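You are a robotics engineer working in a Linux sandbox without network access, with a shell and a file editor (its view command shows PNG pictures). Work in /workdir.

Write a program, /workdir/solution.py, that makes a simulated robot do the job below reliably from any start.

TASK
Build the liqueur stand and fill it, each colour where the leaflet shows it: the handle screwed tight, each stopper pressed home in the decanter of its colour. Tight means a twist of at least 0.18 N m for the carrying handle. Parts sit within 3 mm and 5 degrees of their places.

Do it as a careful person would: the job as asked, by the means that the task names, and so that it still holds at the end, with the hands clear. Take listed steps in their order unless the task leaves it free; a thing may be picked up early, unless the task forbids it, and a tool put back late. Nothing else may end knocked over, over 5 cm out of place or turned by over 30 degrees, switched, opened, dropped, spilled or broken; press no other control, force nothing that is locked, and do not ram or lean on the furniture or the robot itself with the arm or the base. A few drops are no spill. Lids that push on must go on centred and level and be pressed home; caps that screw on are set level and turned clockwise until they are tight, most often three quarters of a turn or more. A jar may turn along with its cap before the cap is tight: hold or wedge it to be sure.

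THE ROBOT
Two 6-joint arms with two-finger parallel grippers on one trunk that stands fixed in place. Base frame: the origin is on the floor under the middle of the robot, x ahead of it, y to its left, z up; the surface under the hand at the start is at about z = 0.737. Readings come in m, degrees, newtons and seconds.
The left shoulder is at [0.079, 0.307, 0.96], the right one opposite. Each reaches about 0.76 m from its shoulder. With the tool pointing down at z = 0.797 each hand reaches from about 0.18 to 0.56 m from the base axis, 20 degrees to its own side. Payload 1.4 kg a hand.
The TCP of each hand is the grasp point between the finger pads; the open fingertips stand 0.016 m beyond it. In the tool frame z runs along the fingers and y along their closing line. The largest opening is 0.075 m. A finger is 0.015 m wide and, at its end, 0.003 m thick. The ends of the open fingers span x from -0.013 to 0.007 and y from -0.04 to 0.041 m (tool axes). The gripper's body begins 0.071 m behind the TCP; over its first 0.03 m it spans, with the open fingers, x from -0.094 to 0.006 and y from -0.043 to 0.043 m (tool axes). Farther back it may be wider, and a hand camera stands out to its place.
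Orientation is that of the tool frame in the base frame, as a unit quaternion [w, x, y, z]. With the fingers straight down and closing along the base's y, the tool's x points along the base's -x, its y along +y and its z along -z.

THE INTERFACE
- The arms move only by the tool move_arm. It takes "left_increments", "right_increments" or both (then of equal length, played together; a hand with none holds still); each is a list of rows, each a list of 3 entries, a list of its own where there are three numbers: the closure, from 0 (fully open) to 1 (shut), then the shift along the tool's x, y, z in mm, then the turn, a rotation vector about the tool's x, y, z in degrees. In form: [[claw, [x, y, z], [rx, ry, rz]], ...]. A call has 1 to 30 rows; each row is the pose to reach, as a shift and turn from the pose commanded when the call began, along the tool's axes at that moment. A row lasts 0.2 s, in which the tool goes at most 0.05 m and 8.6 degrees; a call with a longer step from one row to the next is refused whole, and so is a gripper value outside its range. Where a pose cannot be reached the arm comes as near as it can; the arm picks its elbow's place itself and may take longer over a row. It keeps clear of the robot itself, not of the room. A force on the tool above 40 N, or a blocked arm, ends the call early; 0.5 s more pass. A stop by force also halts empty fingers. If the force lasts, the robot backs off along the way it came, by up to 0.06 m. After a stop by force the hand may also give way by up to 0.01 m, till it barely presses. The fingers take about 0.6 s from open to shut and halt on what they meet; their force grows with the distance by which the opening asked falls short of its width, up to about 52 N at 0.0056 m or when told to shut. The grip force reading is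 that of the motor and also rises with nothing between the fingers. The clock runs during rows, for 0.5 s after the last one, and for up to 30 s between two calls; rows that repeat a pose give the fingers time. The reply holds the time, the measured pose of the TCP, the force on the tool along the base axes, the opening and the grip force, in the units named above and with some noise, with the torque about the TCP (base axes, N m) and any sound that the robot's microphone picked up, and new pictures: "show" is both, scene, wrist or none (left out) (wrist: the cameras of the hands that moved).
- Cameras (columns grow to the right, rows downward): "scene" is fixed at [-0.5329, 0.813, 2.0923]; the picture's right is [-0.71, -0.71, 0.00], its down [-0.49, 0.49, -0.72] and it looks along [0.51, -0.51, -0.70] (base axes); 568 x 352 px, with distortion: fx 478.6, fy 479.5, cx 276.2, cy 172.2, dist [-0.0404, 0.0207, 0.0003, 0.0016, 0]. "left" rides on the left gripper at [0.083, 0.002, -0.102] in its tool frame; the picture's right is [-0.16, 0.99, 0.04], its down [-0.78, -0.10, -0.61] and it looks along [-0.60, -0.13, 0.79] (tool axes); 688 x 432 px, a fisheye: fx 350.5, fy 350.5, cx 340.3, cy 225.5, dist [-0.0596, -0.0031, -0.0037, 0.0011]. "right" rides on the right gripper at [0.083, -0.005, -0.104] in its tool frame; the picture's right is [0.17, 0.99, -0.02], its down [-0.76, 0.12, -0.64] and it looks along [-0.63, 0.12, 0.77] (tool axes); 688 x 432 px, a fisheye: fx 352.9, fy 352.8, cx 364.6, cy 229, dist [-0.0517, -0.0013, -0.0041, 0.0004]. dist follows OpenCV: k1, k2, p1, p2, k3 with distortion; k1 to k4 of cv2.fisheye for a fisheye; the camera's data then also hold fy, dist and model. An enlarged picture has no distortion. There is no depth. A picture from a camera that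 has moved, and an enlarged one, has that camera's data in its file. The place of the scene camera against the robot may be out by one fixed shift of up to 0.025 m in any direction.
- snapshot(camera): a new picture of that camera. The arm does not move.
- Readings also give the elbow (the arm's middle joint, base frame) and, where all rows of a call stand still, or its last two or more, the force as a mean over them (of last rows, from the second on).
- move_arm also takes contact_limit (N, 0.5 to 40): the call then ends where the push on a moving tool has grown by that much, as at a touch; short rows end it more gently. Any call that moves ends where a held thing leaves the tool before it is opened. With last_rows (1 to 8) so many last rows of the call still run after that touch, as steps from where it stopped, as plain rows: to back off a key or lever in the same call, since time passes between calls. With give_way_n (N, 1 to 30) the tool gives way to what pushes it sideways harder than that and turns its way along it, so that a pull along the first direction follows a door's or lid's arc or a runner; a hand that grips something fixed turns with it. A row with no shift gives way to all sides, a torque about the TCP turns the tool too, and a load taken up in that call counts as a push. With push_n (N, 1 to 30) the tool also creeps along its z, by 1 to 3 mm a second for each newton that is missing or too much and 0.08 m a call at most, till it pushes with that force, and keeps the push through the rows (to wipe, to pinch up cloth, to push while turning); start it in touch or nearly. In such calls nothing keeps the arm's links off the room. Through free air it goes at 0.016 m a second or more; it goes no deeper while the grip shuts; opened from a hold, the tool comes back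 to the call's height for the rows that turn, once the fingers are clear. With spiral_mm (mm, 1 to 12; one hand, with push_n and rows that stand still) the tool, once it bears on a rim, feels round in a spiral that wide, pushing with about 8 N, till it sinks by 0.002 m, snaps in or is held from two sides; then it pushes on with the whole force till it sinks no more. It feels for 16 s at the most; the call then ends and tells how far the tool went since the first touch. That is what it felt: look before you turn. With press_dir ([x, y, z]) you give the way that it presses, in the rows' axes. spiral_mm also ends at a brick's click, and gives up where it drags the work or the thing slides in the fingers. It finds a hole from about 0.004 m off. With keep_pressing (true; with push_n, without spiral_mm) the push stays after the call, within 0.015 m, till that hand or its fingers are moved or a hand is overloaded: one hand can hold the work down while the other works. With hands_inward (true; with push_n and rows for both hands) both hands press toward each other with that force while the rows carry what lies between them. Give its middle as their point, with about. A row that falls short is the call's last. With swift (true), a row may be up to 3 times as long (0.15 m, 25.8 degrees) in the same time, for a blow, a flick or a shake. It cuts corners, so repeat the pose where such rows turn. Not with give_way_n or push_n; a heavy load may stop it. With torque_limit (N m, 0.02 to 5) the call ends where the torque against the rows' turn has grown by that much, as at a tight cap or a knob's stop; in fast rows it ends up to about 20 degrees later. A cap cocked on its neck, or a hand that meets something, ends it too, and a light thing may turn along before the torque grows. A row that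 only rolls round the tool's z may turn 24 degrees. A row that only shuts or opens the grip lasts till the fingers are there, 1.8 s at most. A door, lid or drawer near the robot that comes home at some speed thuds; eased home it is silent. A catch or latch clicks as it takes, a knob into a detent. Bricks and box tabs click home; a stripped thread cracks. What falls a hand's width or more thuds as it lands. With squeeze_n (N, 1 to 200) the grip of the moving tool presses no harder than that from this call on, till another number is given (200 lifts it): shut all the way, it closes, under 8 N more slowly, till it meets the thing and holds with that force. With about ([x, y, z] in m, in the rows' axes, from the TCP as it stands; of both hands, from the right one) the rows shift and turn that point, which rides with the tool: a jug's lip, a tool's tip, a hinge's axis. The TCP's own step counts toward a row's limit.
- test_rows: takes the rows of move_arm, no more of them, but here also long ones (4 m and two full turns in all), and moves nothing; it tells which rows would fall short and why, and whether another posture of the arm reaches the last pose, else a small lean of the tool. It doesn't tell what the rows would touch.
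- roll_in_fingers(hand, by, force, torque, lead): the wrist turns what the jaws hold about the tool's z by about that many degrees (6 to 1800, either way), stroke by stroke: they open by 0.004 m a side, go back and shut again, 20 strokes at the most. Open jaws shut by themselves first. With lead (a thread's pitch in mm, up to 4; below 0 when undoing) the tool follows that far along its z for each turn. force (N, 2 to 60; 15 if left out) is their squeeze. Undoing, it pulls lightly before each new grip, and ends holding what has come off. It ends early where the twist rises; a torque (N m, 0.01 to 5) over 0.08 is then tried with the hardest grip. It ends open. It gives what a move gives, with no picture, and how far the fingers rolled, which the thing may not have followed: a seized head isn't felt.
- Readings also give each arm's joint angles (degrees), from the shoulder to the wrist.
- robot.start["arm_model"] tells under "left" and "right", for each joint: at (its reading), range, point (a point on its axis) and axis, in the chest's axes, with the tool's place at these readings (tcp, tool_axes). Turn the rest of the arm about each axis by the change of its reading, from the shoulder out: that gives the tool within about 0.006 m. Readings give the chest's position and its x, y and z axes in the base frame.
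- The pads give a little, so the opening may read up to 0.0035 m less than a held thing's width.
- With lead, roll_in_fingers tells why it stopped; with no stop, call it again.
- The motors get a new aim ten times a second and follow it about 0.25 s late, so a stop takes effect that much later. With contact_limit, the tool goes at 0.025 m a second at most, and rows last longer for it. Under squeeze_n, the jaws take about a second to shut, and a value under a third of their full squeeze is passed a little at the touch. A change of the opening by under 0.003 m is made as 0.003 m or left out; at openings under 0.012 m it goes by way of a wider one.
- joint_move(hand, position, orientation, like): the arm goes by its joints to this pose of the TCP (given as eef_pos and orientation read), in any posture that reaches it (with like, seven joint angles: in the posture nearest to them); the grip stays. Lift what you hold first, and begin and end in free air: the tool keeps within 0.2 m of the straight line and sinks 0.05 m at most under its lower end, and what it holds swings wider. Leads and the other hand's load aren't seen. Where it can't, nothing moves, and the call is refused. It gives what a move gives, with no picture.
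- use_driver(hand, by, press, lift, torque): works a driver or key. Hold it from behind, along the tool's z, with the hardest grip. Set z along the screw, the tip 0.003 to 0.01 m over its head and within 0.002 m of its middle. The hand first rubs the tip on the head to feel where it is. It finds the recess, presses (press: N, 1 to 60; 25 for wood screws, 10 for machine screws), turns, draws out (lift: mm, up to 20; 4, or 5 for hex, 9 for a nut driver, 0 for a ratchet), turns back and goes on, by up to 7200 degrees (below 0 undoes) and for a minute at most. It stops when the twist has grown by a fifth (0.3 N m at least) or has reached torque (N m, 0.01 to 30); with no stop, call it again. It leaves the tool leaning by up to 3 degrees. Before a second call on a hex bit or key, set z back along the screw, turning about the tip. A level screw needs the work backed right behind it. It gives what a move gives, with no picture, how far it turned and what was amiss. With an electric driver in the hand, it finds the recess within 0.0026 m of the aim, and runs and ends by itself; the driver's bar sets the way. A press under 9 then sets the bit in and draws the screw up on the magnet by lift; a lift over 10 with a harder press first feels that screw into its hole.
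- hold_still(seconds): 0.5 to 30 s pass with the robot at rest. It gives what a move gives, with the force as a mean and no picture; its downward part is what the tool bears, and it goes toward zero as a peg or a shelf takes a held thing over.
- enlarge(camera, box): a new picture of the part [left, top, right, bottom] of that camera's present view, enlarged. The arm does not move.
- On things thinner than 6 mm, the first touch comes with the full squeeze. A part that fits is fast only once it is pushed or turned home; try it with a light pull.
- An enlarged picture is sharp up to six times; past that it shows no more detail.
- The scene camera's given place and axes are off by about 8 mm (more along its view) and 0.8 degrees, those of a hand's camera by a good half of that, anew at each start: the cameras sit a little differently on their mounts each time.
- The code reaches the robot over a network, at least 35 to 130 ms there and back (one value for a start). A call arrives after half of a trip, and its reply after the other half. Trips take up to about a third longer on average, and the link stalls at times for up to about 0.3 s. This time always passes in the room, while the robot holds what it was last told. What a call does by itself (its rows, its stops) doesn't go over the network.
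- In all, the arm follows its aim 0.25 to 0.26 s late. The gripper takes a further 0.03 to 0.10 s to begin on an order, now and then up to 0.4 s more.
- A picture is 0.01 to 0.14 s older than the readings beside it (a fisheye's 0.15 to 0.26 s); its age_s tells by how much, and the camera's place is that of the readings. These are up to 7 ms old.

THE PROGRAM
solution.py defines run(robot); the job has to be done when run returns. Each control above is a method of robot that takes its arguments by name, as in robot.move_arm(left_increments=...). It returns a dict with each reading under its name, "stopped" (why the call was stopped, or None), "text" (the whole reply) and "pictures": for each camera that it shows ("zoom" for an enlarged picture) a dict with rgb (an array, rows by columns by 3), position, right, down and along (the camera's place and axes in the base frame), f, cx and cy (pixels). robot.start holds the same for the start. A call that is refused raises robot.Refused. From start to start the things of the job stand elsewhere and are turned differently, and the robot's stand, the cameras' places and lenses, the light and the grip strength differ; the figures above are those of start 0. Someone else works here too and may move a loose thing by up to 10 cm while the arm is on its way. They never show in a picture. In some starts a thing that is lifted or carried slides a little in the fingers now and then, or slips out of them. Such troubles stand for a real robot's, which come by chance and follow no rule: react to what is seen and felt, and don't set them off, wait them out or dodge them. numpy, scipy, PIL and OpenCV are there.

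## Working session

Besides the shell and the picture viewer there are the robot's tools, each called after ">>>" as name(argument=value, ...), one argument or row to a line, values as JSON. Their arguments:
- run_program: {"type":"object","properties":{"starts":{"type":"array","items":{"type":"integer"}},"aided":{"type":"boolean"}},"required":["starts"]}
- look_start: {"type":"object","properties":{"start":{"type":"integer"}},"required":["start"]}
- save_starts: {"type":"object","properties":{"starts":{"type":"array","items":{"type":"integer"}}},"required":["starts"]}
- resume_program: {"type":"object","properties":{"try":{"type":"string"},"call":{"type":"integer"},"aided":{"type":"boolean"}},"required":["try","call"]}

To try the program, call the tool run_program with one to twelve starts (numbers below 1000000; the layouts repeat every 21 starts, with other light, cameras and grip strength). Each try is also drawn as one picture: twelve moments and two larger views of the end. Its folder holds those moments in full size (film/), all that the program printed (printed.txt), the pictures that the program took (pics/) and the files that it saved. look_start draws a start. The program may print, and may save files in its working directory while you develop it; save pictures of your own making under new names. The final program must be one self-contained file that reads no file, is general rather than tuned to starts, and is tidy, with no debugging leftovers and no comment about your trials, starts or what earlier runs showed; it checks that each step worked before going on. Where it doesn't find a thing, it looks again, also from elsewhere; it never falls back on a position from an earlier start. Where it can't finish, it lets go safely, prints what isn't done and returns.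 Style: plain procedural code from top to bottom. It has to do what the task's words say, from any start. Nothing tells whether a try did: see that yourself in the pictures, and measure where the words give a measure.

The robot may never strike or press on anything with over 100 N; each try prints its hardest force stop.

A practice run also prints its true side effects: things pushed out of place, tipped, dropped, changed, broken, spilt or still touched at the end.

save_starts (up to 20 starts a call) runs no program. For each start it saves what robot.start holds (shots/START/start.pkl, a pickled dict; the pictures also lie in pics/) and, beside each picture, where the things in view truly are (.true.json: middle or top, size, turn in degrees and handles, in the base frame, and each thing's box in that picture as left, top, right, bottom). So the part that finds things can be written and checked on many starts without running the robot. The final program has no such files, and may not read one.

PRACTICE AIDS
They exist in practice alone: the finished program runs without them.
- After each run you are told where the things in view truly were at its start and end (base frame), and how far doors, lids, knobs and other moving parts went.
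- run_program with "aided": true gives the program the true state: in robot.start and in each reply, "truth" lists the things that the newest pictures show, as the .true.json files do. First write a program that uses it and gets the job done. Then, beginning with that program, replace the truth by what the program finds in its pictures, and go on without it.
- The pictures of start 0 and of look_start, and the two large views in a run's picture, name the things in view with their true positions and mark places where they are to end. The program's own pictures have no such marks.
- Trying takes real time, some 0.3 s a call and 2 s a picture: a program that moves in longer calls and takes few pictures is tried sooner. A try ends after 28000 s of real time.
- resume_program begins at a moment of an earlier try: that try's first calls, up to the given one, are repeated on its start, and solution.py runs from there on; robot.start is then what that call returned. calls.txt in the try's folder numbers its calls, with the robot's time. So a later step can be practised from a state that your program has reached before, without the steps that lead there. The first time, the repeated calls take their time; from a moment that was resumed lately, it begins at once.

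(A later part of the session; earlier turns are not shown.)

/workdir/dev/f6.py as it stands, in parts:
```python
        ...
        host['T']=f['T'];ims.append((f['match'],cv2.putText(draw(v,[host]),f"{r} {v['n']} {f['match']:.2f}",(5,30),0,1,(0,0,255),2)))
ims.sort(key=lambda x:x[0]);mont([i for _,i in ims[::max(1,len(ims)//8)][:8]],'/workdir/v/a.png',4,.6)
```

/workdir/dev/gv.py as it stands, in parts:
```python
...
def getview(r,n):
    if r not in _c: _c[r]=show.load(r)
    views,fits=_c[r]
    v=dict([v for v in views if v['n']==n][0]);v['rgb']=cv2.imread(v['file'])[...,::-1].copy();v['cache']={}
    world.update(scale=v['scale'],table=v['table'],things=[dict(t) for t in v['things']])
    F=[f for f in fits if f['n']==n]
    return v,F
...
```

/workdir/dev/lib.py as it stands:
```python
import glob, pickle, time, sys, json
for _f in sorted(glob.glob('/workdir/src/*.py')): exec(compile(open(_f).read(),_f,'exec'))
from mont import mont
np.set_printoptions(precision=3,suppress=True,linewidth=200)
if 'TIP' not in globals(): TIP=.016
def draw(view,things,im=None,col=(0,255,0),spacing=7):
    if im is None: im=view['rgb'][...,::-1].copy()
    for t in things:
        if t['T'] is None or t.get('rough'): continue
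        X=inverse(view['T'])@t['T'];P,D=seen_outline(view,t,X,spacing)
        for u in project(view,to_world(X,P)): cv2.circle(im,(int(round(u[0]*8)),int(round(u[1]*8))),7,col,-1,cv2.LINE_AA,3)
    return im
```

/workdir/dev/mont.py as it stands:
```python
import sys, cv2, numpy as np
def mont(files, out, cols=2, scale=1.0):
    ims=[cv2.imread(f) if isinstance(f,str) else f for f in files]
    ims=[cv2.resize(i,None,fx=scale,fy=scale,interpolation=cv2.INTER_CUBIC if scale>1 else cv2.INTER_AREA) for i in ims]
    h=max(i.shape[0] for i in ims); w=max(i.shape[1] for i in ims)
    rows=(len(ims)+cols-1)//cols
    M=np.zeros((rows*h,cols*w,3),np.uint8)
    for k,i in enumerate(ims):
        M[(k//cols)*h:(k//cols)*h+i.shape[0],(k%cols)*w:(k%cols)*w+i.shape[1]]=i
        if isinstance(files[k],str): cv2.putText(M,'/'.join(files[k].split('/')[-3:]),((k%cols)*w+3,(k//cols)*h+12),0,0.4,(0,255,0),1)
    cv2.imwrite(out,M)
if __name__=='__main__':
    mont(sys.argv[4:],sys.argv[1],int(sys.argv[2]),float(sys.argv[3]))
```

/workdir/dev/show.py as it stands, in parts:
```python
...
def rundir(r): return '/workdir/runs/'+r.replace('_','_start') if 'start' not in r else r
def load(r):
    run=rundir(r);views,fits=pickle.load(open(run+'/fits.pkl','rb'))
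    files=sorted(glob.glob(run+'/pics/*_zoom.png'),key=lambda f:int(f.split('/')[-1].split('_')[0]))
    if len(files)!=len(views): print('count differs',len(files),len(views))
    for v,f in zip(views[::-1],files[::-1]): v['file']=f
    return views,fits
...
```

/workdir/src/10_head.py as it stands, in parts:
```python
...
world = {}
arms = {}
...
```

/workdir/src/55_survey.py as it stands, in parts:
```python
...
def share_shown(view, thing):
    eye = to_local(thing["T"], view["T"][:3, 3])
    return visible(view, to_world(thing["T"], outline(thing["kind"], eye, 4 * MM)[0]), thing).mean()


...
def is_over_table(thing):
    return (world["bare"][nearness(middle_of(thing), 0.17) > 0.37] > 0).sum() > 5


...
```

View /workdir/runs/031_start208/film/05_322s.png

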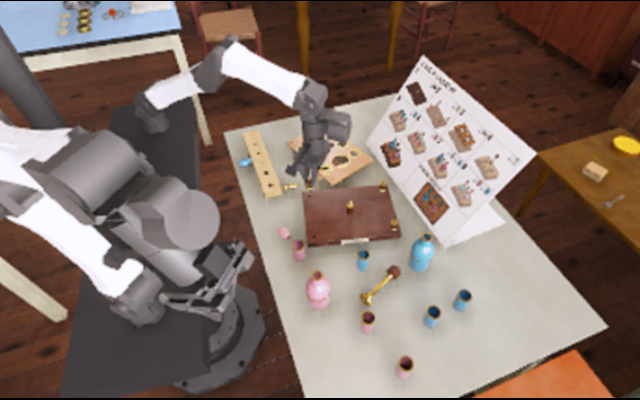

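```bash
cd /workdir; cat src/55_survey.py; grep -n "rack" src/*.py
```

```text
# ---------------------------------------------------------------- keeping track of the table

def known(sort):
    return [thing for thing in world["things"] if sort_of(thing) == sort]


def is_known(thing):
    return any(thing is other for other in world["things"])


def loose_things():
    return [t for t in world["things"] if "colour" in t and not t.get("mounted") and "in hand" not in t]


def nearness(point, reach):
    return np.exp(-(length(world["cells"][..., :2] - point[:2]) / reach) ** 2)


def forget(thing):
    """Drop a thing that isn't where it was thought to be, and mark its surroundings for a new search."""
    world["things"] = [other for other in world["things"] if other is not thing]
    world["unseen"] += 3 * nearness(middle_of(thing), 0.12) + 0.3 * nearness(middle_of(thing), 0.35)


def matches(found, least=GOOD_MATCH):
    return bool(found) and found["match"] > least


def visible(view, points, skip=None):
    local = to_local(view["T"], points)
    return in_picture(view, project(view, local)) & (local[:, 2] > 0.03) & unhidden(view, local, skip)


def share_shown(view, thing):
    eye = to_local(thing["T"], view["T"][:3, 3])
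    return visible(view, to_world(thing["T"], outline(thing["kind"], eye, 4 * MM)[0]), thing).mean()


def measure(hand, thing, doubt, view=None, flip=False):
    """Look closely at a resting thing and correct its pose. Tells whether it was there."""
    found = resting_fit(view or look_at(hand, thing, doubt), thing, doubt, flip)
    if matches(found):
        thing["T"] = found["T"]
    return matches(found)


def is_over_table(thing):
    return (world["bare"][nearness(middle_of(thing), 0.17) > 0.37] > 0).sum() > 5


def discover(view, sort, middle, radius):
    """Check each guess at a new thing in an enlarged picture, and keep those that hold."""
    hopefuls = []
    for _, guess in guesses(view, sort, middle, radius)[:10]:
        found = resting_fit(view, guess, 3 * MM, flip=True)
        if matches(found, 0.65 if sort in ("glass", "decanter") and not upright(guess) else GOOD_MATCH):
            hopefuls.append(dict(guess, T=found["T"], match=found["match"]))
    hopefuls = [g for g in hopefuls if share_shown(view, g) > (0.8 if sort == "rack" else 0.55) and is_over_table(g)]
    hopefuls.sort(key=lambda g: -g["match"])
    while hopefuls and (sort in PROFILE or not known(sort)):
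        inside = silhouette(view, hopefuls[0])
        same = [(inside & area).sum() >= 0.4 * area.sum() for area in (silhouette(view, g) for g in hopefuls)]
        rivals, hopefuls = ([g for g, alike in zip(hopefuls, same) if alike == wanted] for wanted in (True, False))
        zoom = look_at(view["hand"], rivals[0])
        fits = [(resting_fit(zoom, g, 3 * MM, flip=True), g) for g in rivals[:3]]
        fits = [dict(g, T=found["T"], match=found["match"]) for found, g in fits
                if matches(found, 0.6 if sort == "plate" else GOOD_MATCH)]
        if fits:
            thing = max(fits, key=lambda g: g["match"])
            thing["colour"], share = tint_of(zoom, thing)
            if share > {"handle": 0.12, "rack": 0.6}.get(sort, 0.25):
                world["things"].append(thing)


def read_plan(hand, leaflet):
    """The colour that the leaflet's plan shows at each spot of the stand, or None."""
    spots = BACK_ROW + FRONT_ROW + MIDDLE_ROW
    view = look(hand, to_world(leaflet["T"], on_plan((0, 0))), 0.07)
    found = view and fit(view, leaflet, (0.3, 0.3, 3, 5, 5, 5), reaches=(20, 12, 7, 4, 2))
    if not matches(found, 0.3):
        return None
    rings = [ring_points(*spot, 0, 19 if spot in MIDDLE_ROW else 8, 3)[:, :2] for spot in spots]
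    shares = np.array([[sample(has_tint(view, tint), project(view, to_world(found["X"], on_plan(ring)))).mean()
                        for tint in OPALINE] for ring in rings])
    blue = shares.argmax(1)
    if np.ptp(shares, axis=1).min() < 0.4 or blue[:6].sum() != 3 or blue[6:].sum() != 1:
        return None
    return {spot: OPALINE[i] for spot, i in zip(spots, blue)}


def discover_leaflet(view, middle, radius):
    """The leaflet counts as found once its plan is read. Its size is its own: the table gives its distance."""
    for _, leaflet in guesses(view, "leaflet", middle, radius):
        found = fit(view, leaflet, (0.3, 0.3, 10, 20, 20, 15), reaches=(24, 16, 10, 6, 3, 2, 2))
        plan = matches(found) and not known("leaflet") and read_plan(view["hand"], dict(leaflet, T=found["T"]))
        if plan:
            sight = found["T"][:3, 3] - view["T"][:3, 3]
            T = shifted(found["T"], sight * (world["table"] - found["T"][2, 3]) / sight[2])
            world["things"].append(dict(leaflet, T=T, plan=plan))


def scan(hand, middle, radius):
    """Take a wide picture: forget the things that are gone from it and note the new ones."""
    view = look(hand, middle, radius)
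    if not view:
        return
    note_bare_table(view)
    for thing in loose_things():
        near = length(middle_of(thing) - view["T"][:3, 3]) < 0.6
        if near and share_shown(view, thing) > 0.8 and not matches(resting_fit(view, thing, 4 * MM)):
            if not measure(hand, thing, 12 * MM, flip=True):
                forget(thing)
    if not known("leaflet"):
        discover_leaflet(view, middle, radius + 0.15)
    for sort in STOCK:
        if sort in PROFILE or (sort in SLAB and not known(sort)):
            discover(view, sort, middle, radius + 0.1)
    if known("plate") and not known("rest"):
        T = known("plate")[0]["T"]
        world["things"].append({"kind": "rest", "T": pose([*T[:2, 3], world["table"]], about(2, yaw_of(T))), "rough": True})
    cells = world["cells"].reshape(-1, 3)
    sight = view["T"][:3, 3] - cells
    seen = (visible(view, cells) & visible(view, cells + UP * 0.06) & (length(sight) < 0.65) & (unit(sight)[:, 2] > 0.45)
            & (np.abs(cells - middle).max(1) < radius + 0.09))
    world["unseen"] *= np.where(seen, 0.15, 1).reshape(world["unseen"].shape)


def note_bare_table(view):
    """Count for each cell how often it has looked like bare table, less how often it has not."""
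    cells = world["cells"].reshape(-1, 3)
    patch = cells[:, None] + plane_grid((-0.016, -0.016), (0.02, 0.02), 0.008, 0).reshape(-1, 3)
    colours = (sample(view["rgb"], project(view, to_local(view["T"], patch))) + 1.0) / arms[view["hand"]]["white"]
    light = colours.mean(2)
    plain = (np.ptp(colours.mean(1), axis=1) < 0.14 * light.mean(1)) & (light.min(1) > 0.55 * light.max(1))
    seen = visible(view, cells) & (unit(view["T"][:3, 3] - cells)[:, 2] > 0.4)
    world["bare"] += (seen * np.where(plain, 1, -1)).reshape(world["bare"].shape)


def missing():
    return [sort for sort, (number, _) in STOCK.items() if len(known(sort)) < number]


def hand_for(point):
    """The nearer hand; near the middle, either."""
    y = point[1] + world["chance"].uniform(-0.06, 0.06)
    return min(SIDE, key=lambda hand: length(tool_pose(hand)[:3, 3] - point) * 0.3 - y * SIDE[hand])


def take_stock(needed):
    """Search the table until all things are known, or at least the needed sorts."""
    for attempt in range(30):
        promise = cv2.GaussianBlur(world["unseen"], (0, 0), 3, borderType=cv2.BORDER_CONSTANT)
        if not missing() or (promise.max() < 0.1 and not set(missing()) & set(needed)):
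            break
        point = world["cells"][np.unravel_index(promise.argmax(), promise.shape)]
        hand = hand_for(point)
        arms[hand]["opening"] = WIDEST
        if go_and_see(hand, point, 0.15, 0.4, unit(UP + world["chance"].normal(size=3) * min(0.05 * attempt, 0.6))):
            scan(hand, point, 0.25)
        world["unseen"] *= 1 - 0.5 * nearness(point, 0.15)
    return not set(missing()) & set(needed)


def label_votes(view, base):
    """+1 if a picture shows that the label is on the base's -y side, -1 if on its +y side, else 0."""
    for side in (-1, 1):
        x, z = np.meshgrid(np.arange(-78, 79, 4), (7, 12, 17))
        points = to_world(base["T"], sized(np.stack([x, side * SLAB["base"][1] + 0 * x, z], axis=-1).reshape(-1, 3)))
        shown = visible(view, points) & (side * unit(view["T"][:3, 3] - points) @ base["T"][:3, 1] > 0.25)
        light = sample(view["rgb"], project(view, to_local(view["T"], points)))[:, 1] + 5.0
        label, flanks = light[shown & (np.abs(x.ravel()) < 32)], light[shown & (np.abs(x.ravel()) > 40)]
        if min(len(label), len(flanks)) > 24:
            ratio = np.median(label) / np.median(flanks)
            return -side if ratio > 1.7 else side if 0.8 < ratio < 1.25 else 0
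    return 0


def find_front(base):
    """Turn the base's frame so that its label is on the -y side."""
    votes = sum(label_votes(place_view(view), base) for view in world["views"])
    for side in (1, -1) * 3:
        if abs(votes) < 2:
            outward = side * base["T"][:3, 1]
            hand = hand_for(middle_of(base) + 0.3 * outward)
            view = go_and_see(hand, middle_of(base) + 0.08 * outward, 0.08, 0.3, outward + UP * 0.7) and look_at(hand, base)
            votes += label_votes(view, base) if view else 0
    base["T"] = base["T"] @ pose(axes=about(2, np.pi * (votes < 0)))
    return votes != 0


src/20_shapes.py:21:SLAB = {"base": (121.8, 86.8, 22.3), "plate": (115, 81, 5), "rack": (139, 25, 24), "tipped rack": (139, 12, 50)}
src/20_shapes.py:30:    "rack": [(x, 0, 7.9) for x in (-114, -62.5)] + [(x, 0, 4.7) for x in (-17, 26.5, 70, 113.5)],
src/20_shapes.py:198:        if side_width > 0 and kind.endswith("rack"):
src/50_find.py:7:STOCK = {"leaflet": (1, ("wood",)), "plate": (1, ("wood",)), "rack": (1, ("wood",)), "decanter": (2, OPALINE),
src/50_find.py:181:    ways = [(sort, False)] + [(sort, True)] * (sort in PROFILE) + [("tipped rack", False)] * (sort == "rack")
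src/55_survey.py:1:# ---------------------------------------------------------------- keeping track of the table
src/55_survey.py:58:    hopefuls = [g for g in hopefuls if share_shown(view, g) > (0.8 if sort == "rack" else 0.55) and is_over_table(g)]
src/55_survey.py:71:            if share > {"handle": 0.12, "rack": 0.6}.get(sort, 0.25):
src/75_plan.py:243:        fixed, moves = obstacles(base, *[t for t in loose_things() if sort_of(t) != "rack"]), []
src/90_run.py:19:    if not take_stock(set(STOCK) - {"rack"}):
```

```bash
cd /workdir/dev; grep -n "rack" ../runs/031_start208/log.txt | cut -c1-200 | head; for r in ../runs/0{29,30,31}_*; do python3 - $r <<'E'
import sys,pickle,glob
from lib import *
r=sys.argv[1];out=[]
for f in sorted(glob.glob(r+'/ck_*.pkl'),key=lambda f:int(f.split('_')[-1][:-4])):
    w,a,n=pickle.load(open(f,'rb'));out.append(''.join(t['kind'][0] for t in w['things'] if 'rack' in t['kind']) or '-')
    g=sum(t['kind']=='glass' for t in w['things'])
    if g!=6: out[-1]+=f'({g})'
print(r,' '.join(out))
E
done; cat ../src/50_find.py
```

```text
897:[ 678 1097.7  1388]      fit measure rack 0.77/284 d [-0.22 -3.92 -4.18] axis [ 0.1   0.11 57.3 ] foot [331.35 184.51  -3.15]
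../runs/029_start152 - - - - - - - - - - - - - - - - - - - - - t t t
../runs/029_start153 r r r r r r r r r r r r r r r r r
../runs/029_start156 r r r r r r r r r r r r r r r r r r r
../runs/029_start159 r r r r r r r r r r r r r r r r r r
../runs/029_start162 t t t t t t t t t t t t
../runs/029_start165 - - - - - - - - - - - - - - - - - - - -
../runs/029_start167 r r r r r r r r r r r r r r r r r r
../runs/029_start184 r(7) r(7) r(7) r(7) r(7) r(7) r(7) r(7) r(7) r(7) r(7) r(7) r(7) r(7) r(7) r(7) r(7)
../runs/030_start170 r r r r r r r r r r r r r r r r r r r r
../runs/030_start172 t t t t t t t t t t t t t t t t t t
../runs/030_start178 r r r r r r
../runs/030_start182 r r r r r r r r r r r r r r r r r r r
../runs/030_start183 t t t t t t(7) t(7) t t t t t t t t t t t t t
../runs/030_start185 r r r r r r r r r r r
../runs/030_start187 r r r r r r r r(7) r(7) r(7) r(7) r(7) r(7) r r r r r r r r r
../runs/030_start205 r r r r r r r r r
../runs/031_start174 r(7) r(7) r(7) r(7) r r r r r r r r r r r r r r
../runs/031_start193 - -(7) t(7) t(7) t(7) t t t t t t t t t t t t
../runs/031_start199 r(7) r(7) r(7) r(7) r(7) r(7) r(7) r(7) r r r r r r r r r r r
../runs/031_start203 r r r r r r r(7) r(7) r(7) r(7) r(7) r(7) r(7) r(7) r(7) r(7) r(7) r(7) r r r
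../runs/031_start204 t t t t t t t t t t t t t t t t t t t t t
../runs/031_start206 r r r r r r r r r r r r r r r r r r r
../runs/031_start208 - -(7) -(8) -(8) -(8) -(8) r(8) r(7) r(7) r r r r r r r r r r r r r r
../runs/031_start226 r r r r r r r r r r r r r r r r r r r
# ---------------------------------------------------------------- finding things in a picture

# Hue and how far it may stray, in degrees, and the least saturation.
TINTS = {"pink": (348, 24, 0.17), "blue": (200, 30, 0.2), "brass": (46, 15, 0.38), "wood": (36, 20, 0.2)}
OPALINE = ("pink", "blue")
# What is looked for, large things first: how many there are, and their tints.
STOCK = {"leaflet": (1, ("wood",)), "plate": (1, ("wood",)), "rack": (1, ("wood",)), "decanter": (2, OPALINE),
         "glass": (6, OPALINE), "handle": (1, ("brass",)), "stopper": (2, OPALINE), "pillar": (4, ("brass",))}
GOOD_MATCH = 0.5
# How far, in pixels, the steps of a fit seek for edges; in a sharp picture these series are tried in turn.
SHARP_REACHES = [(16, 9, 5, 3, 2, 2), (9, 5, 4, 3, 3, 2, 2, 2), (7, 4, 2, 2)]


def sort_of(thing):
    return thing["kind"].split()[-1]


def has_tint(view, tint):
    """Which pixels have that tint once the colour of the light is taken out."""
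    if "hues" not in view["cache"]:
        even = cv2.GaussianBlur(view["rgb"].astype(np.float32), (0, 0), 1.0) / np.float32(arms[view["hand"]]["white"])
        view["cache"]["hues"] = cv2.split(cv2.cvtColor(even, cv2.COLOR_RGB2HSV))
    (hue, saturation, value), (middle, stray, least) = view["cache"]["hues"], TINTS[tint]
    return ((np.abs(wrap(hue - middle, 360)) < stray) & (saturation > least) & (value > 22)).astype(np.uint8)


def probes(kind):
    """Points of a thing that show its tint from any side."""
    if kind in PROFILE:
        return np.outer([0.45, 0.3, 0.7], UP) * height_of(kind)
    spots = np.array([(28, 36), (-28, -36), (-92, 40), (92, -40), (92, 40), (-92, -40)])
    if kind == "leaflet":
        return on_plan(spots)
    return sized([(x, y, SLAB[kind][2]) for x, y in spots * ((1, 1) if kind == "plate" else (1.4, 0.15))])


def silhouette(view, thing):
    X = inverse(view["T"]) @ thing["T"]
    points = to_world(X, outline(thing["kind"], inverse(X)[:3, 3], 4 * MM)[0])
    pixels = project(view, points[points[:, 2] > 0.03])
    mask = np.zeros(view["rgb"].shape[:2], np.uint8)
    return cv2.fillConvexPoly(mask, cv2.convexHull(pixels.astype(np.int32)), 1) if len(pixels) > 2 else mask


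def tint_of(view, thing):
    """Which of its possible tints a thing shows most, and on what share of it."""
    inside = silhouette(view, thing)
    return max((np.sum(has_tint(view, tint) & inside) / (inside.sum() + 1), tint) for tint in STOCK[sort_of(thing)][1])[::-1]


def unexplained(view, tints):
    """The pixels of these tints that belong to no known thing."""
    left = 0
    for tint in tints:
        covered = np.zeros(view["rgb"].shape[:2], np.uint8)
        for thing in world["things"]:
            if not thing.get("rough") and (tint not in OPALINE or thing.get("colour") == tint or thing["kind"] == "leaflet"):
                covered |= silhouette(view, dict(thing, kind="post") if thing["kind"] == "base" else thing)
        left = left | (has_tint(view, tint) & (1 - cv2.dilate(covered, np.ones((7, 7), np.uint8))))
    return cv2.dilate(cv2.erode(left, np.ones((2, 2), np.uint8)), np.ones((7, 7), np.uint8))


def ground(points):
    """The height of the table, or of the base or the plate, at these points."""
    heights = np.full(len(points), world["table"])
    for thing in world["things"]:
        if thing["kind"] in ("base", "plate") and "in hand" not in thing:
            a, b, c = sized(SLAB[thing["kind"]])
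            inside = (np.abs(to_local(thing["T"], points)[:, :2]) < (a, b)).all(1)
            heights[inside] = np.maximum(heights[inside], thing["T"][2, 3] + c)
    return heights


def resting_poses(kind, lying, count):
    """Poses in which a thing rests on the plane z = 0, at so many turns about the vertical."""
    if lying:
        T = pose(UP * radius_of(kind), about(1, np.pi / 2))
    else:
        T = pose(UP * height_of("rest") * (kind == "plate"))
    T = shifted(T, -to_world(T, probes(kind)[0]) * [1, 1, 0])
    return pose(axes=about(2, np.arange(count) * 2 * np.pi / count)) @ T


def templates(kind):
    """A thing's outline from every ten degrees off its axis, as 64 points in random order."""
    if kind not in world["templates"]:
        eyes = 0.4 * about(1, np.linspace(2, 178, 19) * DEG * (kind in PROFILE)) @ UP
        edges = [np.hstack(outline(kind, eye + probes(kind)[0], 2.5 * MM)) for eye in eyes]
        share = world["chance"].permutation(64) / 64
        world["templates"][kind] = np.float32([points[(share * len(points)).astype(int)] for points in edges])
    return world["templates"][kind]


def outline_support(view, kind, places, axes, count, shrink):
    """How well the first points of the outline lie on edges, for many poses in the camera's frame."""
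    polar = np.zeros(len(places), int)
    if kind in PROFILE:
        sight, axis = unit(-places - axes @ probes(kind)[0]), axes[:, :, 2]
        polar = np.rint(np.arccos(np.clip((sight * axis).sum(1), -1, 1)) / (10 * DEG)).astype(int)
        across = unit(np.cross(axis, sight))
        axes = np.stack([np.cross(across, axis), across, axis], axis=2)
    edges, axes = templates(kind)[polar, :count], np.float32(np.swapaxes(axes, 1, 2))
    points, along = edges[..., :3] @ axes + np.float32(places[:, None]), edges[..., 3:] @ axes
    pixels = project(view, points)
    return np.where(in_picture(view, pixels), edge_support(view, pixels, np.cross(points, along), shrink), 0.12).mean(1)


def likely_poses(view, kind, lying, mask, middle, radius):
    """The resting poses near a point at which a kind of thing has its tint and its edges, with their scores."""
    step = (3 if kind in PROFILE else 6) * MM
    cells = plane_grid(middle - radius, np.minimum(middle + radius, 1.2 if kind == "leaflet" else 0.92), step, 0).reshape(-1, 3)
    cells[:, 2] = ground(cells)
    cells = cells if kind in PROFILE else cells[cells[:, 2] == world["table"]]
    turns = resting_poses(kind, lying, 120 if kind not in PROFILE else int(height_of(kind) / 0.0017) if lying else 1)
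    turns = turns[np.abs(yaw_of(turns) + np.pi / 2) < 0.7] if kind == "leaflet" else turns
    shrink = int(np.clip(0.6 * step * view["f"] / length(view["T"][:3, 3] - middle) + 0.5, 1, 8))
    flat = cv2.distanceTransform(np.uint8(edge_map(view, shrink).max(0) < 90), cv2.DIST_L2, 3)
    mask = mask & cv2.resize(np.uint8(flat < 14), mask.shape[::-1])

    def tinted(points):
        pixels = project(view, points)
        inside = in_picture(view, pixels) & (points[..., 2] > 0.03)
        columns, rows = np.moveaxis((pixels * inside[..., None]).astype(int), -1, 0)
        return inside & (mask[rows, columns] > 0), inside

    cells, turns = to_local(view["T"], cells), pose(axes=view["T"][:3, :3].T) @ turns
    cells = cells[tinted(cells + to_world(turns[0], probes(kind)[0]))[0]][:8000]
    misses = np.zeros((len(cells), len(turns)), int)
    for probe in probes(kind)[1:]:
        good, inside = tinted(cells[:, None] + turns[:, :3, :3] @ probe + turns[:, :3, 3])
        misses += inside & ~good
    cell, which = np.nonzero(misses <= (kind not in PROFILE))
    for count, kept in ((6, 20000), (20, 2000), (64, 500)):
        score = outline_support(view, kind, cells[cell] + turns[which, :3, 3], turns[which, :3, :3], count, shrink)
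        order = np.argsort(-score)[:kept]
        cell, which, score = cell[order], which[order], score[order]
    found = []
    while len(score) and score[0] > 0.26 and len(found) < (8 if kind in PROFILE else 2):
        found.append((score[0], {"kind": kind, "T": view["T"] @ shifted(turns[which[0]], cells[cell[0]])}))
        apart = length(cells[cell] - cells[cell[0]]) > 7 * step
        cell, which, score = cell[apart], which[apart], score[apart]
    return found


def level_axes(thing):
    """Upright axes whose x runs along a lying thing."""
    return about(2, np.arctan2(thing["T"][1, 2], thing["T"][0, 2]))


def best_fit(view, thing, spread, doubt, axes=np.eye(3), flip=False, depths=None):
    """Fit a thing from several first guesses: turned if eight-sided, end for end, or nearer and farther by depths."""
    if not view:
        return None
    before, fits = thing["T"], []
    starts = before @ pose(axes=about(2, DEG * np.array([0, 15, 30] if thing["kind"] in EIGHT_SIDED else [0])))
    if flip:
        starts = np.vstack([starts, starts @ pose(UP * height_of(thing["kind"]), about(0, np.pi))])
    if depths:
        starts = shifted(before, np.outer(depths, unit((view["fingers"][0]["T"] - view["T"])[:3, 3])))
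    sharp = view["f"] / length(view["T"][:3, 3] - middle_of(thing)) > 2500
    for reaches in SHARP_REACHES if sharp else SHARP_REACHES[-1:]:
        for T in starts:
            found = fit(view, thing, spread, doubt, reaches, axes, T)
            fits.append(found and dict(found, match=found["match"] - 0.03 * (T[:3, 2] @ before[:3, 2] < 0)))
        if matches(best_of(fits), 0.62):
            break
    return best_of(fits)


def resting_fit(view, thing, doubt, flip=False):
    """Fit a thing that stands or lies; the more level the view, the more it may tell of the height."""
    twist = (0.3, 0.3, 15) if upright(thing) else (15, 0.4, 10)
    level = 1 - abs(unit(view["T"][:3, 3] - middle_of(thing))[2]) if view else 0
    spread = twist + (doubt / MM, doubt / MM, 1 + 0.6 * doubt / MM * level ** 2)
    return best_fit(view, thing, spread, doubt, level_axes(thing), flip and not upright(thing))


def guesses(view, sort, middle, radius):
    """Things of one sort that a picture seems to show besides the known ones, the likeliest first."""
    mask = unexplained(view, STOCK[sort][1])
    ways = [(sort, False)] + [(sort, True)] * (sort in PROFILE) + [("tipped rack", False)] * (sort == "rack")
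    found = [entry for kind, lying in ways for entry in likely_poses(view, kind, lying, mask, middle, radius)]
    return sorted(found, key=lambda entry: -entry[0])
```

```bash
cd /workdir/dev; cat gv.py; cat lib.py; cat shim.py; cat ../src/90_run.py
```

```text
from lib import *
import lib,show
_c={}
def getview(r,n):
    if r not in _c: _c[r]=show.load(r)
    views,fits=_c[r]
    v=dict([v for v in views if v['n']==n][0]);v['rgb']=cv2.imread(v['file'])[...,::-1].copy();v['cache']={}
    world.update(scale=v['scale'],table=v['table'],things=[dict(t) for t in v['things']])
    F=[f for f in fits if f['n']==n]
    return v,F
def thing_for(f):
    c=[t for t in world['things'] if t['kind']==f['kind']]
    t=min(c,key=lambda t:length(middle_of(t)-middle_of(dict(t,T=f['T0'])))) if c else None
    if t is None or length(middle_of(t)-middle_of(dict(t,T=f['T0'])))>.02: t={'kind':f['kind']}
    t['T']=f['T0'];return t
import glob, pickle, time, sys, json
for _f in sorted(glob.glob('/workdir/src/*.py')): exec(compile(open(_f).read(),_f,'exec'))
from mont import mont
np.set_printoptions(precision=3,suppress=True,linewidth=200)
if 'TIP' not in globals(): TIP=.016
def draw(view,things,im=None,col=(0,255,0),spacing=7):
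    if im is None: im=view['rgb'][...,::-1].copy()
    for t in things:
        if t['T'] is None or t.get('rough'): continue
        X=inverse(view['T'])@t['T'];P,D=seen_outline(view,t,X,spacing)
        for u in project(view,to_world(X,P)): cv2.circle(im,(int(round(u[0]*8)),int(round(u[1]*8))),7,col,-1,cv2.LINE_AA,3)
    return im
# ======== dev instrumentation
import time, pickle, os, sys, traceback
np.set_printoptions(precision=2,suppress=True,linewidth=220)
DEV={'clock':0,'n':0,'t0':time.time(),'fits':[],'views':[],'log':open('log.txt','w'),'depth':0}
def log(*a):
    print(f"[{DEV['n']:4d} {DEV.get('clock',0):6.1f} {time.time()-DEV['t0']:5.0f}]"+' '*DEV['depth'],*a,file=DEV['log'],flush=True)
class Spy:
    def __init__(s,robot): s.r=robot;s.start=robot.start;s.Refused=robot.Refused
    def __getattr__(s,name):
        def f(**k):
            r=getattr(s.r,name)(**k);DEV['n']+=1;DEV['clock']=r.get('clock',DEV.get('clock',0));DEV['r']=r
            if r.get('truth'): DEV['truth']=r['truth']
            if r.get('stopped') or 'sound' in r.get('text','').lower() or 'heard' in r.get('text','').lower() or set(k)&{'push_n','torque_limit','contact_limit'}:
                log('REPLY',{a:b for a,b in k.items() if 'incr' not in a},' / '.join(l for l in r['text'].split('\n') if not l.startswith(('left_','right_','chest','clock')))[:500])
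            return r
        return f
def _short(x):
    if isinstance(x,dict): return x.get('kind','view' if 'rgb' in x else 'dict')+(str(x.get('colour') or '')) if 'count' not in x else f"match {x['match']:.2f}/{x['count']}"
    if isinstance(x,np.ndarray): return str(x[:3,3]*1000) if x.shape==(4,4) else str(x) if x.size<8 else f'arr{x.shape}'
    if isinstance(x,float): return f'{x:.4g}'
    if isinstance(x,(list,tuple)): return '('+','.join(_short(y) for y in x[:8])+')'
    return str(x)[:60]
def trace(*names):
    for name in names:
        if name not in globals(): continue
        def w(*a,_f=globals()[name],_n=name,**k):
            log('>',_n,*map(_short,a));DEV['depth']+=1;t=time.process_time()
            try: r=_f(*a,**k)
            finally: DEV['depth']-=1
            log('<',_n,_short(r),f'cpu {time.process_time()-t:.1f}');return r
        globals()[name]=w
_look,_fit,_glide,_adjust=look,fit,glide,adjust_arms
def bare(t): return {k:v for k,v in t.items() if k in('kind','T','box','rough','colour','opening','mounted')}
def look(hand,*a,**k):
    v=_look(hand,*a,**k)
    if v: v['n']=DEV['n'];DEV['views'].append(dict({k:x for k,x in v.items() if k not in('rgb','cache')},by=sys._getframe(1).f_code.co_name,scale=world['scale'],table=world['table'],things=[bare(t) for t in world['things']]))
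    return v
def fit(view,thing,*a,**k):
    f=_fit(view,thing,*a,**k)
    if f:
        fr=sys._getframe(1)
        while fr.f_code.co_name in('best_fit','resting_fit','<genexpr>','<listcomp>','w','best_of'): fr=fr.f_back
        c=f['centre'];d=((f['T']@c)[:3,3]-(thing['T']@c)[:3,3])*1000
        DEV['fits'].append(dict(n=view['n'],kind=thing['kind'],T0=thing['T'],T=f['T'],X=f['X'],match=f['match'],by=fr.f_code.co_name,pix=project(view,to_world(f['X'],seen_outline(view,thing,f['X'],7)[0])).astype(np.float32)))
        if DEV.get('fitlog',1) and fr.f_code.co_name not in('scan','discover'): log('  fit',fr.f_code.co_name,thing['kind'],f"{f['match']:.2f}/{f['count']}",'d',d,'axis',np.degrees(f['T'][:3,2]),'foot',(f['T'][:3,3]-[0,0,world['table']])*1000)
    return f
def glide(hand,T,*a,**k):
    T0=tool_pose(hand);r=_glide(hand,T,*a,**k);N=tool_pose(hand)
    log('  glide',hand[0],(T[:3,3]-T0[:3,3])*1000,'miss',(N[:3,3]-T[:3,3])*1000,np.degrees(turn_vector(N[:3,:3]@T[:3,:3].T)),'F',arms[hand]['force'],arms[hand]['torque'],'w',round(arms[hand]['width']*1000,1),r or '')
    return r
def adjust_arms():
    m=_adjust();log('  adjust',m[-12:].round(1),round(world['scale']*244,1),round(world['table'],4));return m
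def checkpoint(name):
    w={k:v for k,v in world.items() if k not in('robot','views')}
    pickle.dump((w,{h:{k:v for k,v in a.items() if k!='lens'}|{'lens':dict(a['lens'],rgb=np.zeros((432,688,0)))} for h,a in arms.items()},DEV['n']),open(f"ck_{DEV['n']}.pkl",'wb'));log('CHECKPOINT',name,DEV['n'])
def restore(robot,path):
    w,a,n=pickle.load(open(path,'rb'));world.update({'failures':[]}|w,robot=robot);arms.update(a);DEV['n']=n
def finish():
    pickle.dump((DEV['views'],DEV['fits']),open('fits.pkl','wb'));log('END cpu',time.process_time())
def truth_things(tr,base):
    out=[]
    for t in tr:
        k=t['name'].split()[-1];th={'kind':k};a=np.radians(t['yaw'])
        if k in SLAB: th['T']=pose([*t['centre'][:2],t['foot_top_z'][0]],about(2,a))
        elif t['tilt']<45: th['T']=pose([*t['centre'][:2],t['foot_top_z'][0]])
        else:
            R=about(2,a+(np.pi if k=='stopper' else 0))@about(1,np.pi/2);th['T']=pose([*t['centre'][:2],t['foot_top_z'][0]+radius_of(k)],R)@pose((0,0,-height_of(k)/2))
        out.append(th)
    B=[t for t in out if t['kind']=='base'][0]['T'];C=pose(base['T'][:3,3],about(2,wrap(yaw_of(base['T'])-yaw_of(B),np.pi)*.3))@pose(-B[:3,3])
    return [dict(t,T=C@t['T']) for t in out if t['kind']!='base']
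def inventory():
    for t in world['things']: log('  have',t['kind'],t.get('colour'),middle_of(t)*1000,'up' if upright(t) else 'lying',round(t.get('match',0),2))
_plan=plan_move
def plan_move(*a):
    t=time.process_time();m=_plan(*a)
    m=dict({'to':a[1]},**m)
    log('PLAN',a[0][0]['kind'],round(m['cost'],2),m.get('hand'),'direct' if m['to'] is a[1] else 'RELAY '+m['to']['host']['kind'],_short(m.get('tool')),m['tool'][:3,2] if 'tool' in m else '','to',_short(pose_of(m['to'])),f'cpu {time.process_time()-t:.0f}');return m
_carry=carry_out
def carry_out(m):
    checkpoint('move '+m['thing']['kind']);log('MOVE',m['thing']['kind'],round(m['cost'],2),m['hand'],m['to']['host']['kind'] if 'to' in m else f"SHOVE {m['push']*1000}",_short(m['tool']),m['tool'][:3,2],m['tool'][:3,1],'grip',_short(m.get('T')),round(m['opening']*1000));return _carry(m)
trace('find_base','calibrate','pick','lead_in','sits_in','forget','take_stock','scan','read_plan','find_front','set_aside','bring','screw_in','press_home','make_room','fetch_early','handy_pose','sink','find_stand_again','push_down')
_travel=travel
def travel(h,q):
    t=time.process_time();r=_travel(h,q)
    if not r or time.process_time()-t>5: log('  TRAVEL',h,r,f'cpu {time.process_time()-t:.0f}')
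    return r
_run=run
def run(robot):
    try: main(Spy(robot))
    except Exception: log(traceback.format_exc());print('CRASH',traceback.format_exc().strip().split('\n')[-1])
    finally: finish()
# ---------------------------------------------------------------- the job

def hole(host, spot, seat, entry, colour=None, proud=0.0):
    """A place, from the heights in mm at which a thing is seated and at which it enters; it may stay a little proud."""
    return {"host": host, "at": pose(sized([*spot, seat])), "depth": float(sized(entry - seat)), "colour": colour, "proud": proud * MM}


def get_bearings():
    """Calibrate the arms, find all things and read the leaflet. Returns the base and the plan."""
    world["things"] = [{"kind": "unknown", "T": pose(), "rough": True, "box": [(near, -0.9, 0), (1.0, 0.9, TABLE_HEIGHT + high)]}
                       for near, high in ((0.2, 0.13), (0.7, 0.3))]
    base, hand = find_base()
    if not (base and calibrate(hand, base) and calibrate(OTHER[hand], base)):
        return None, None
    base["mounted"] = True
    world["things"].append(base)
    world["cells"] = plane_grid((0.2, -0.85), (0.92, 0.95), 0.03, world["table"])
    world.update(unseen=nearness(middle_of(base), 0.55), bare=np.zeros(world["cells"].shape[:2]))
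    if not take_stock(set(STOCK) - {"rack"}):
        return base, None
    world["things"] = [thing for thing in world["things"] if thing["kind"] != "unknown"]
    return base, find_front(base) and known("leaflet")[0]["plan"]


def fill(kind, places):
    """Put a thing into each of the places; those still empty can serve as stops. Tells whether that worked."""
    places = easiest_order(kind, places)
    return all(bring(kind, place, places[i + 1:]) for i, place in enumerate(places))


def lay_plate(base):
    """Lay the plate on the pillars and turn the stand by it as need be. Returns the plate once it lies flat, or None."""
    for _ in range(3):
        plate = bring("plate", hole(base, (0, 0), 49.5, 66.8))
        if not plate:
            break
        make_handy(plate)
        if plate["mounted"]:
            return plate
    return None


def build():
    """Go through the leaflet's steps. Returns the first one that could not be done, or None."""
    base, plan = get_bearings()
    if not plan:
        return "finding the parts and reading the leaflet"
    make_handy(base)

    if not fill("pillar", [hole(base, corner, 10.3, 22.3) for corner in CORNERS]):
        return "setting the pillars into the base"
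    make_handy(base)

    plate = lay_plate(base)
    if not plate:
        return "laying the plate on the pillars"

    if not fasten_handle(hole(plate, (0, 0), 8.5, 17.3, proud=2)):
        return "screwing the handle tight"

    for kind, row in (("glass", BACK_ROW), ("glass", FRONT_ROW), ("decanter", MIDDLE_ROW)):
        if not fill(kind, [hole(plate, spot, -27.2, 5, plan[spot]) for spot in row]):
            return f"putting each {kind} in its place"

    necks = [hole(decanter, (0, 0), 103, 118, decanter["colour"], proud=1.5) for decanter in known("decanter") if decanter.get("mounted")]
    if not all(press_home(neck) for neck in easiest_order("stopper", necks)):
        return "pressing the stoppers home"
    return None


def withdraw():
    """Put down whatever is still held and take both hands clear."""
    for hand in list(SIDE) * 2:
        set_aside(hand)
        park(hand)


def run(robot):
    wake_up(robot)
    try:
        undone = build()
    except robot.Refused as refusal:
        undone = f"the step in which the robot refused a call ({refusal})"
    withdraw()
    print(f"Not done: {undone}, and all that follows it." if undone else "The stand is built and filled.")
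```

```bash
cd /workdir/dev; cat > t6.py <<'E'
from gv import *
ims=[]
for r in sys.argv[1:]:
    views,fits=show.load(r)
    w,a,n=pickle.load(open(sorted(glob.glob(show.rundir(r)+'/ck_*.pkl'),key=lambda f:int(f.split('_')[-1][:-4]))[0],'rb'));world.update(w);arms.update(a)
    for v in views:
        if v['by']=='scan' and v['n']<n+40:
            view,F=getview(r,v['n'])
            F=[f for f in F if 'rack' in f['kind']]
            im=view['rgb'][...,::-1].copy()
            s=''
            for f in sorted(F,key=lambda f:-f['match'])[:1]:
                g={'kind':f['kind'],'T':f['T']};s=f"{f['kind']} {f['match']:.2f} shown {share_shown(view,g):.2f} {is_over_table(g)}";draw(view,[g],im)
            print(r,v['n'],s)
            cv2.putText(im,f"{r} {v['n']} {s}",(5,24),0,.8,(0,0,255),2)
            if F and max(f['match'] for f in F)>.35: ims.append(im)
        elif v['by']=='look_at' and v['n']<n+40:
            F=[f for f in fits if f['n']==v['n'] and 'rack' in f['kind']]
            if F: print('   zoom',v['n'],[(f['kind'],round(f['match'],2)) for f in F])
mont(ims[:20],'/workdir/v/a.png',5,.45)
E
python3 t6.py 031_208 029_152 029_165 031_193
```

```text
031_208 51 tipped rack 0.35 shown 0.65 True
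031_208 60 rack 0.99 shown 0.78 True
031_208 68 
031_208 70 tipped rack 0.37 shown 0.63 True
031_208 78 tipped rack 0.33 shown 0.67 True
031_208 81 tipped rack 0.42 shown 0.55 True
031_208 84 
031_208 86 
031_208 89 tipped rack 0.44 shown 1.00 False
031_208 92 tipped rack 0.49 shown 1.00 True
031_208 94 tipped rack 0.31 shown 0.91 True
031_208 97 
031_208 100 
031_208 103 tipped rack 0.47 shown 0.91 True
031_208 107 rack 0.96 shown 0.79 True
031_208 109 tipped rack 0.25 shown 0.83 True
031_208 112 tipped rack 0.34 shown 0.46 True
031_208 114 
031_208 116 tipped rack 0.43 shown 0.99 True
031_208 148 tipped rack 0.35 shown 0.86 True
029_152 56 tipped rack 0.38 shown 0.66 True
029_152 64 tipped rack 0.35 shown 0.69 True
029_152 68 
029_152 76 tipped rack 0.45 shown 1.00 True
029_152 81 tipped rack 0.43 shown 0.82 True
029_152 86 
029_152 90 tipped rack 0.34 shown 1.00 True
029_152 92 
029_152 95 tipped rack 0.14 shown 0.97 True
029_152 98 
029_152 101 tipped rack 0.51 shown 1.00 True
   zoom 102 [('tipped rack', 0.32), ('tipped rack', 0.31), ('tipped rack', 0.32)]
029_152 105 tipped rack 0.48 shown 0.94 True
029_152 108 
029_152 110 
029_152 112 tipped rack 0.38 shown 1.00 False
029_152 114 tipped rack 0.33 shown 0.47 True
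029_152 142 tipped rack 0.44 shown 1.00 True
029_165 60 tipped rack 0.24 shown 0.38 True
029_165 66 tipped rack 0.43 shown 1.00 True
029_165 76 tipped rack 0.38 shown 0.87 True
029_165 82 tipped rack 0.29 shown 0.90 True
029_165 86 tipped rack 0.16 shown 0.61 True
029_165 89 rack 0.42 shown 0.99 True
029_165 96 tipped rack 0.46 shown 0.96 True
029_165 99 
029_165 101 tipped rack 0.42 shown 0.72 True
029_165 104 tipped rack 0.32 shown 0.89 True
029_165 107 
029_165 109 
029_165 112 tipped rack 0.34 shown 0.92 True
029_165 115 rack 0.28 shown 0.89 True
029_165 117 
029_165 120 rack 0.39 shown 1.00 True
029_165 122 tipped rack 0.45 shown 0.86 False
029_165 124 tipped rack 0.47 shown 0.80 True
031_193 53 tipped rack 0.40 shown 0.97 True
031_193 62 
031_193 68 tipped rack 0.36 shown 0.62 True
031_193 76 tipped rack 0.19 shown 0.86 True
031_193 78 tipped rack 0.35 shown 0.61 True
031_193 81 
031_193 84 tipped rack 0.30 shown 0.82 True
031_193 88 tipped rack 0.35 shown 0.40 True
031_193 90 
031_193 93 tipped rack 0.54 shown 0.86 True
   zoom 94 [('tipped rack', 0.5), ('tipped rack', 0.49), ('tipped rack', 0.5)]
031_193 97 tipped rack 0.36 shown 0.50 True
031_193 100 tipped rack 0.34 shown 1.00 False
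031_193 103 tipped rack 0.01 shown 0.43 True
031_193 106 tipped rack 0.40 shown 0.47 True
031_193 108 tipped rack 0.53 shown 0.71 True
031_193 111 rack 0.25 shown 0.85 True
031_193 136 tipped rack 0.80 shown 1.00 True
   zoom 138 [('tipped rack', 0.84), ('tipped rack', 0.76)]
```

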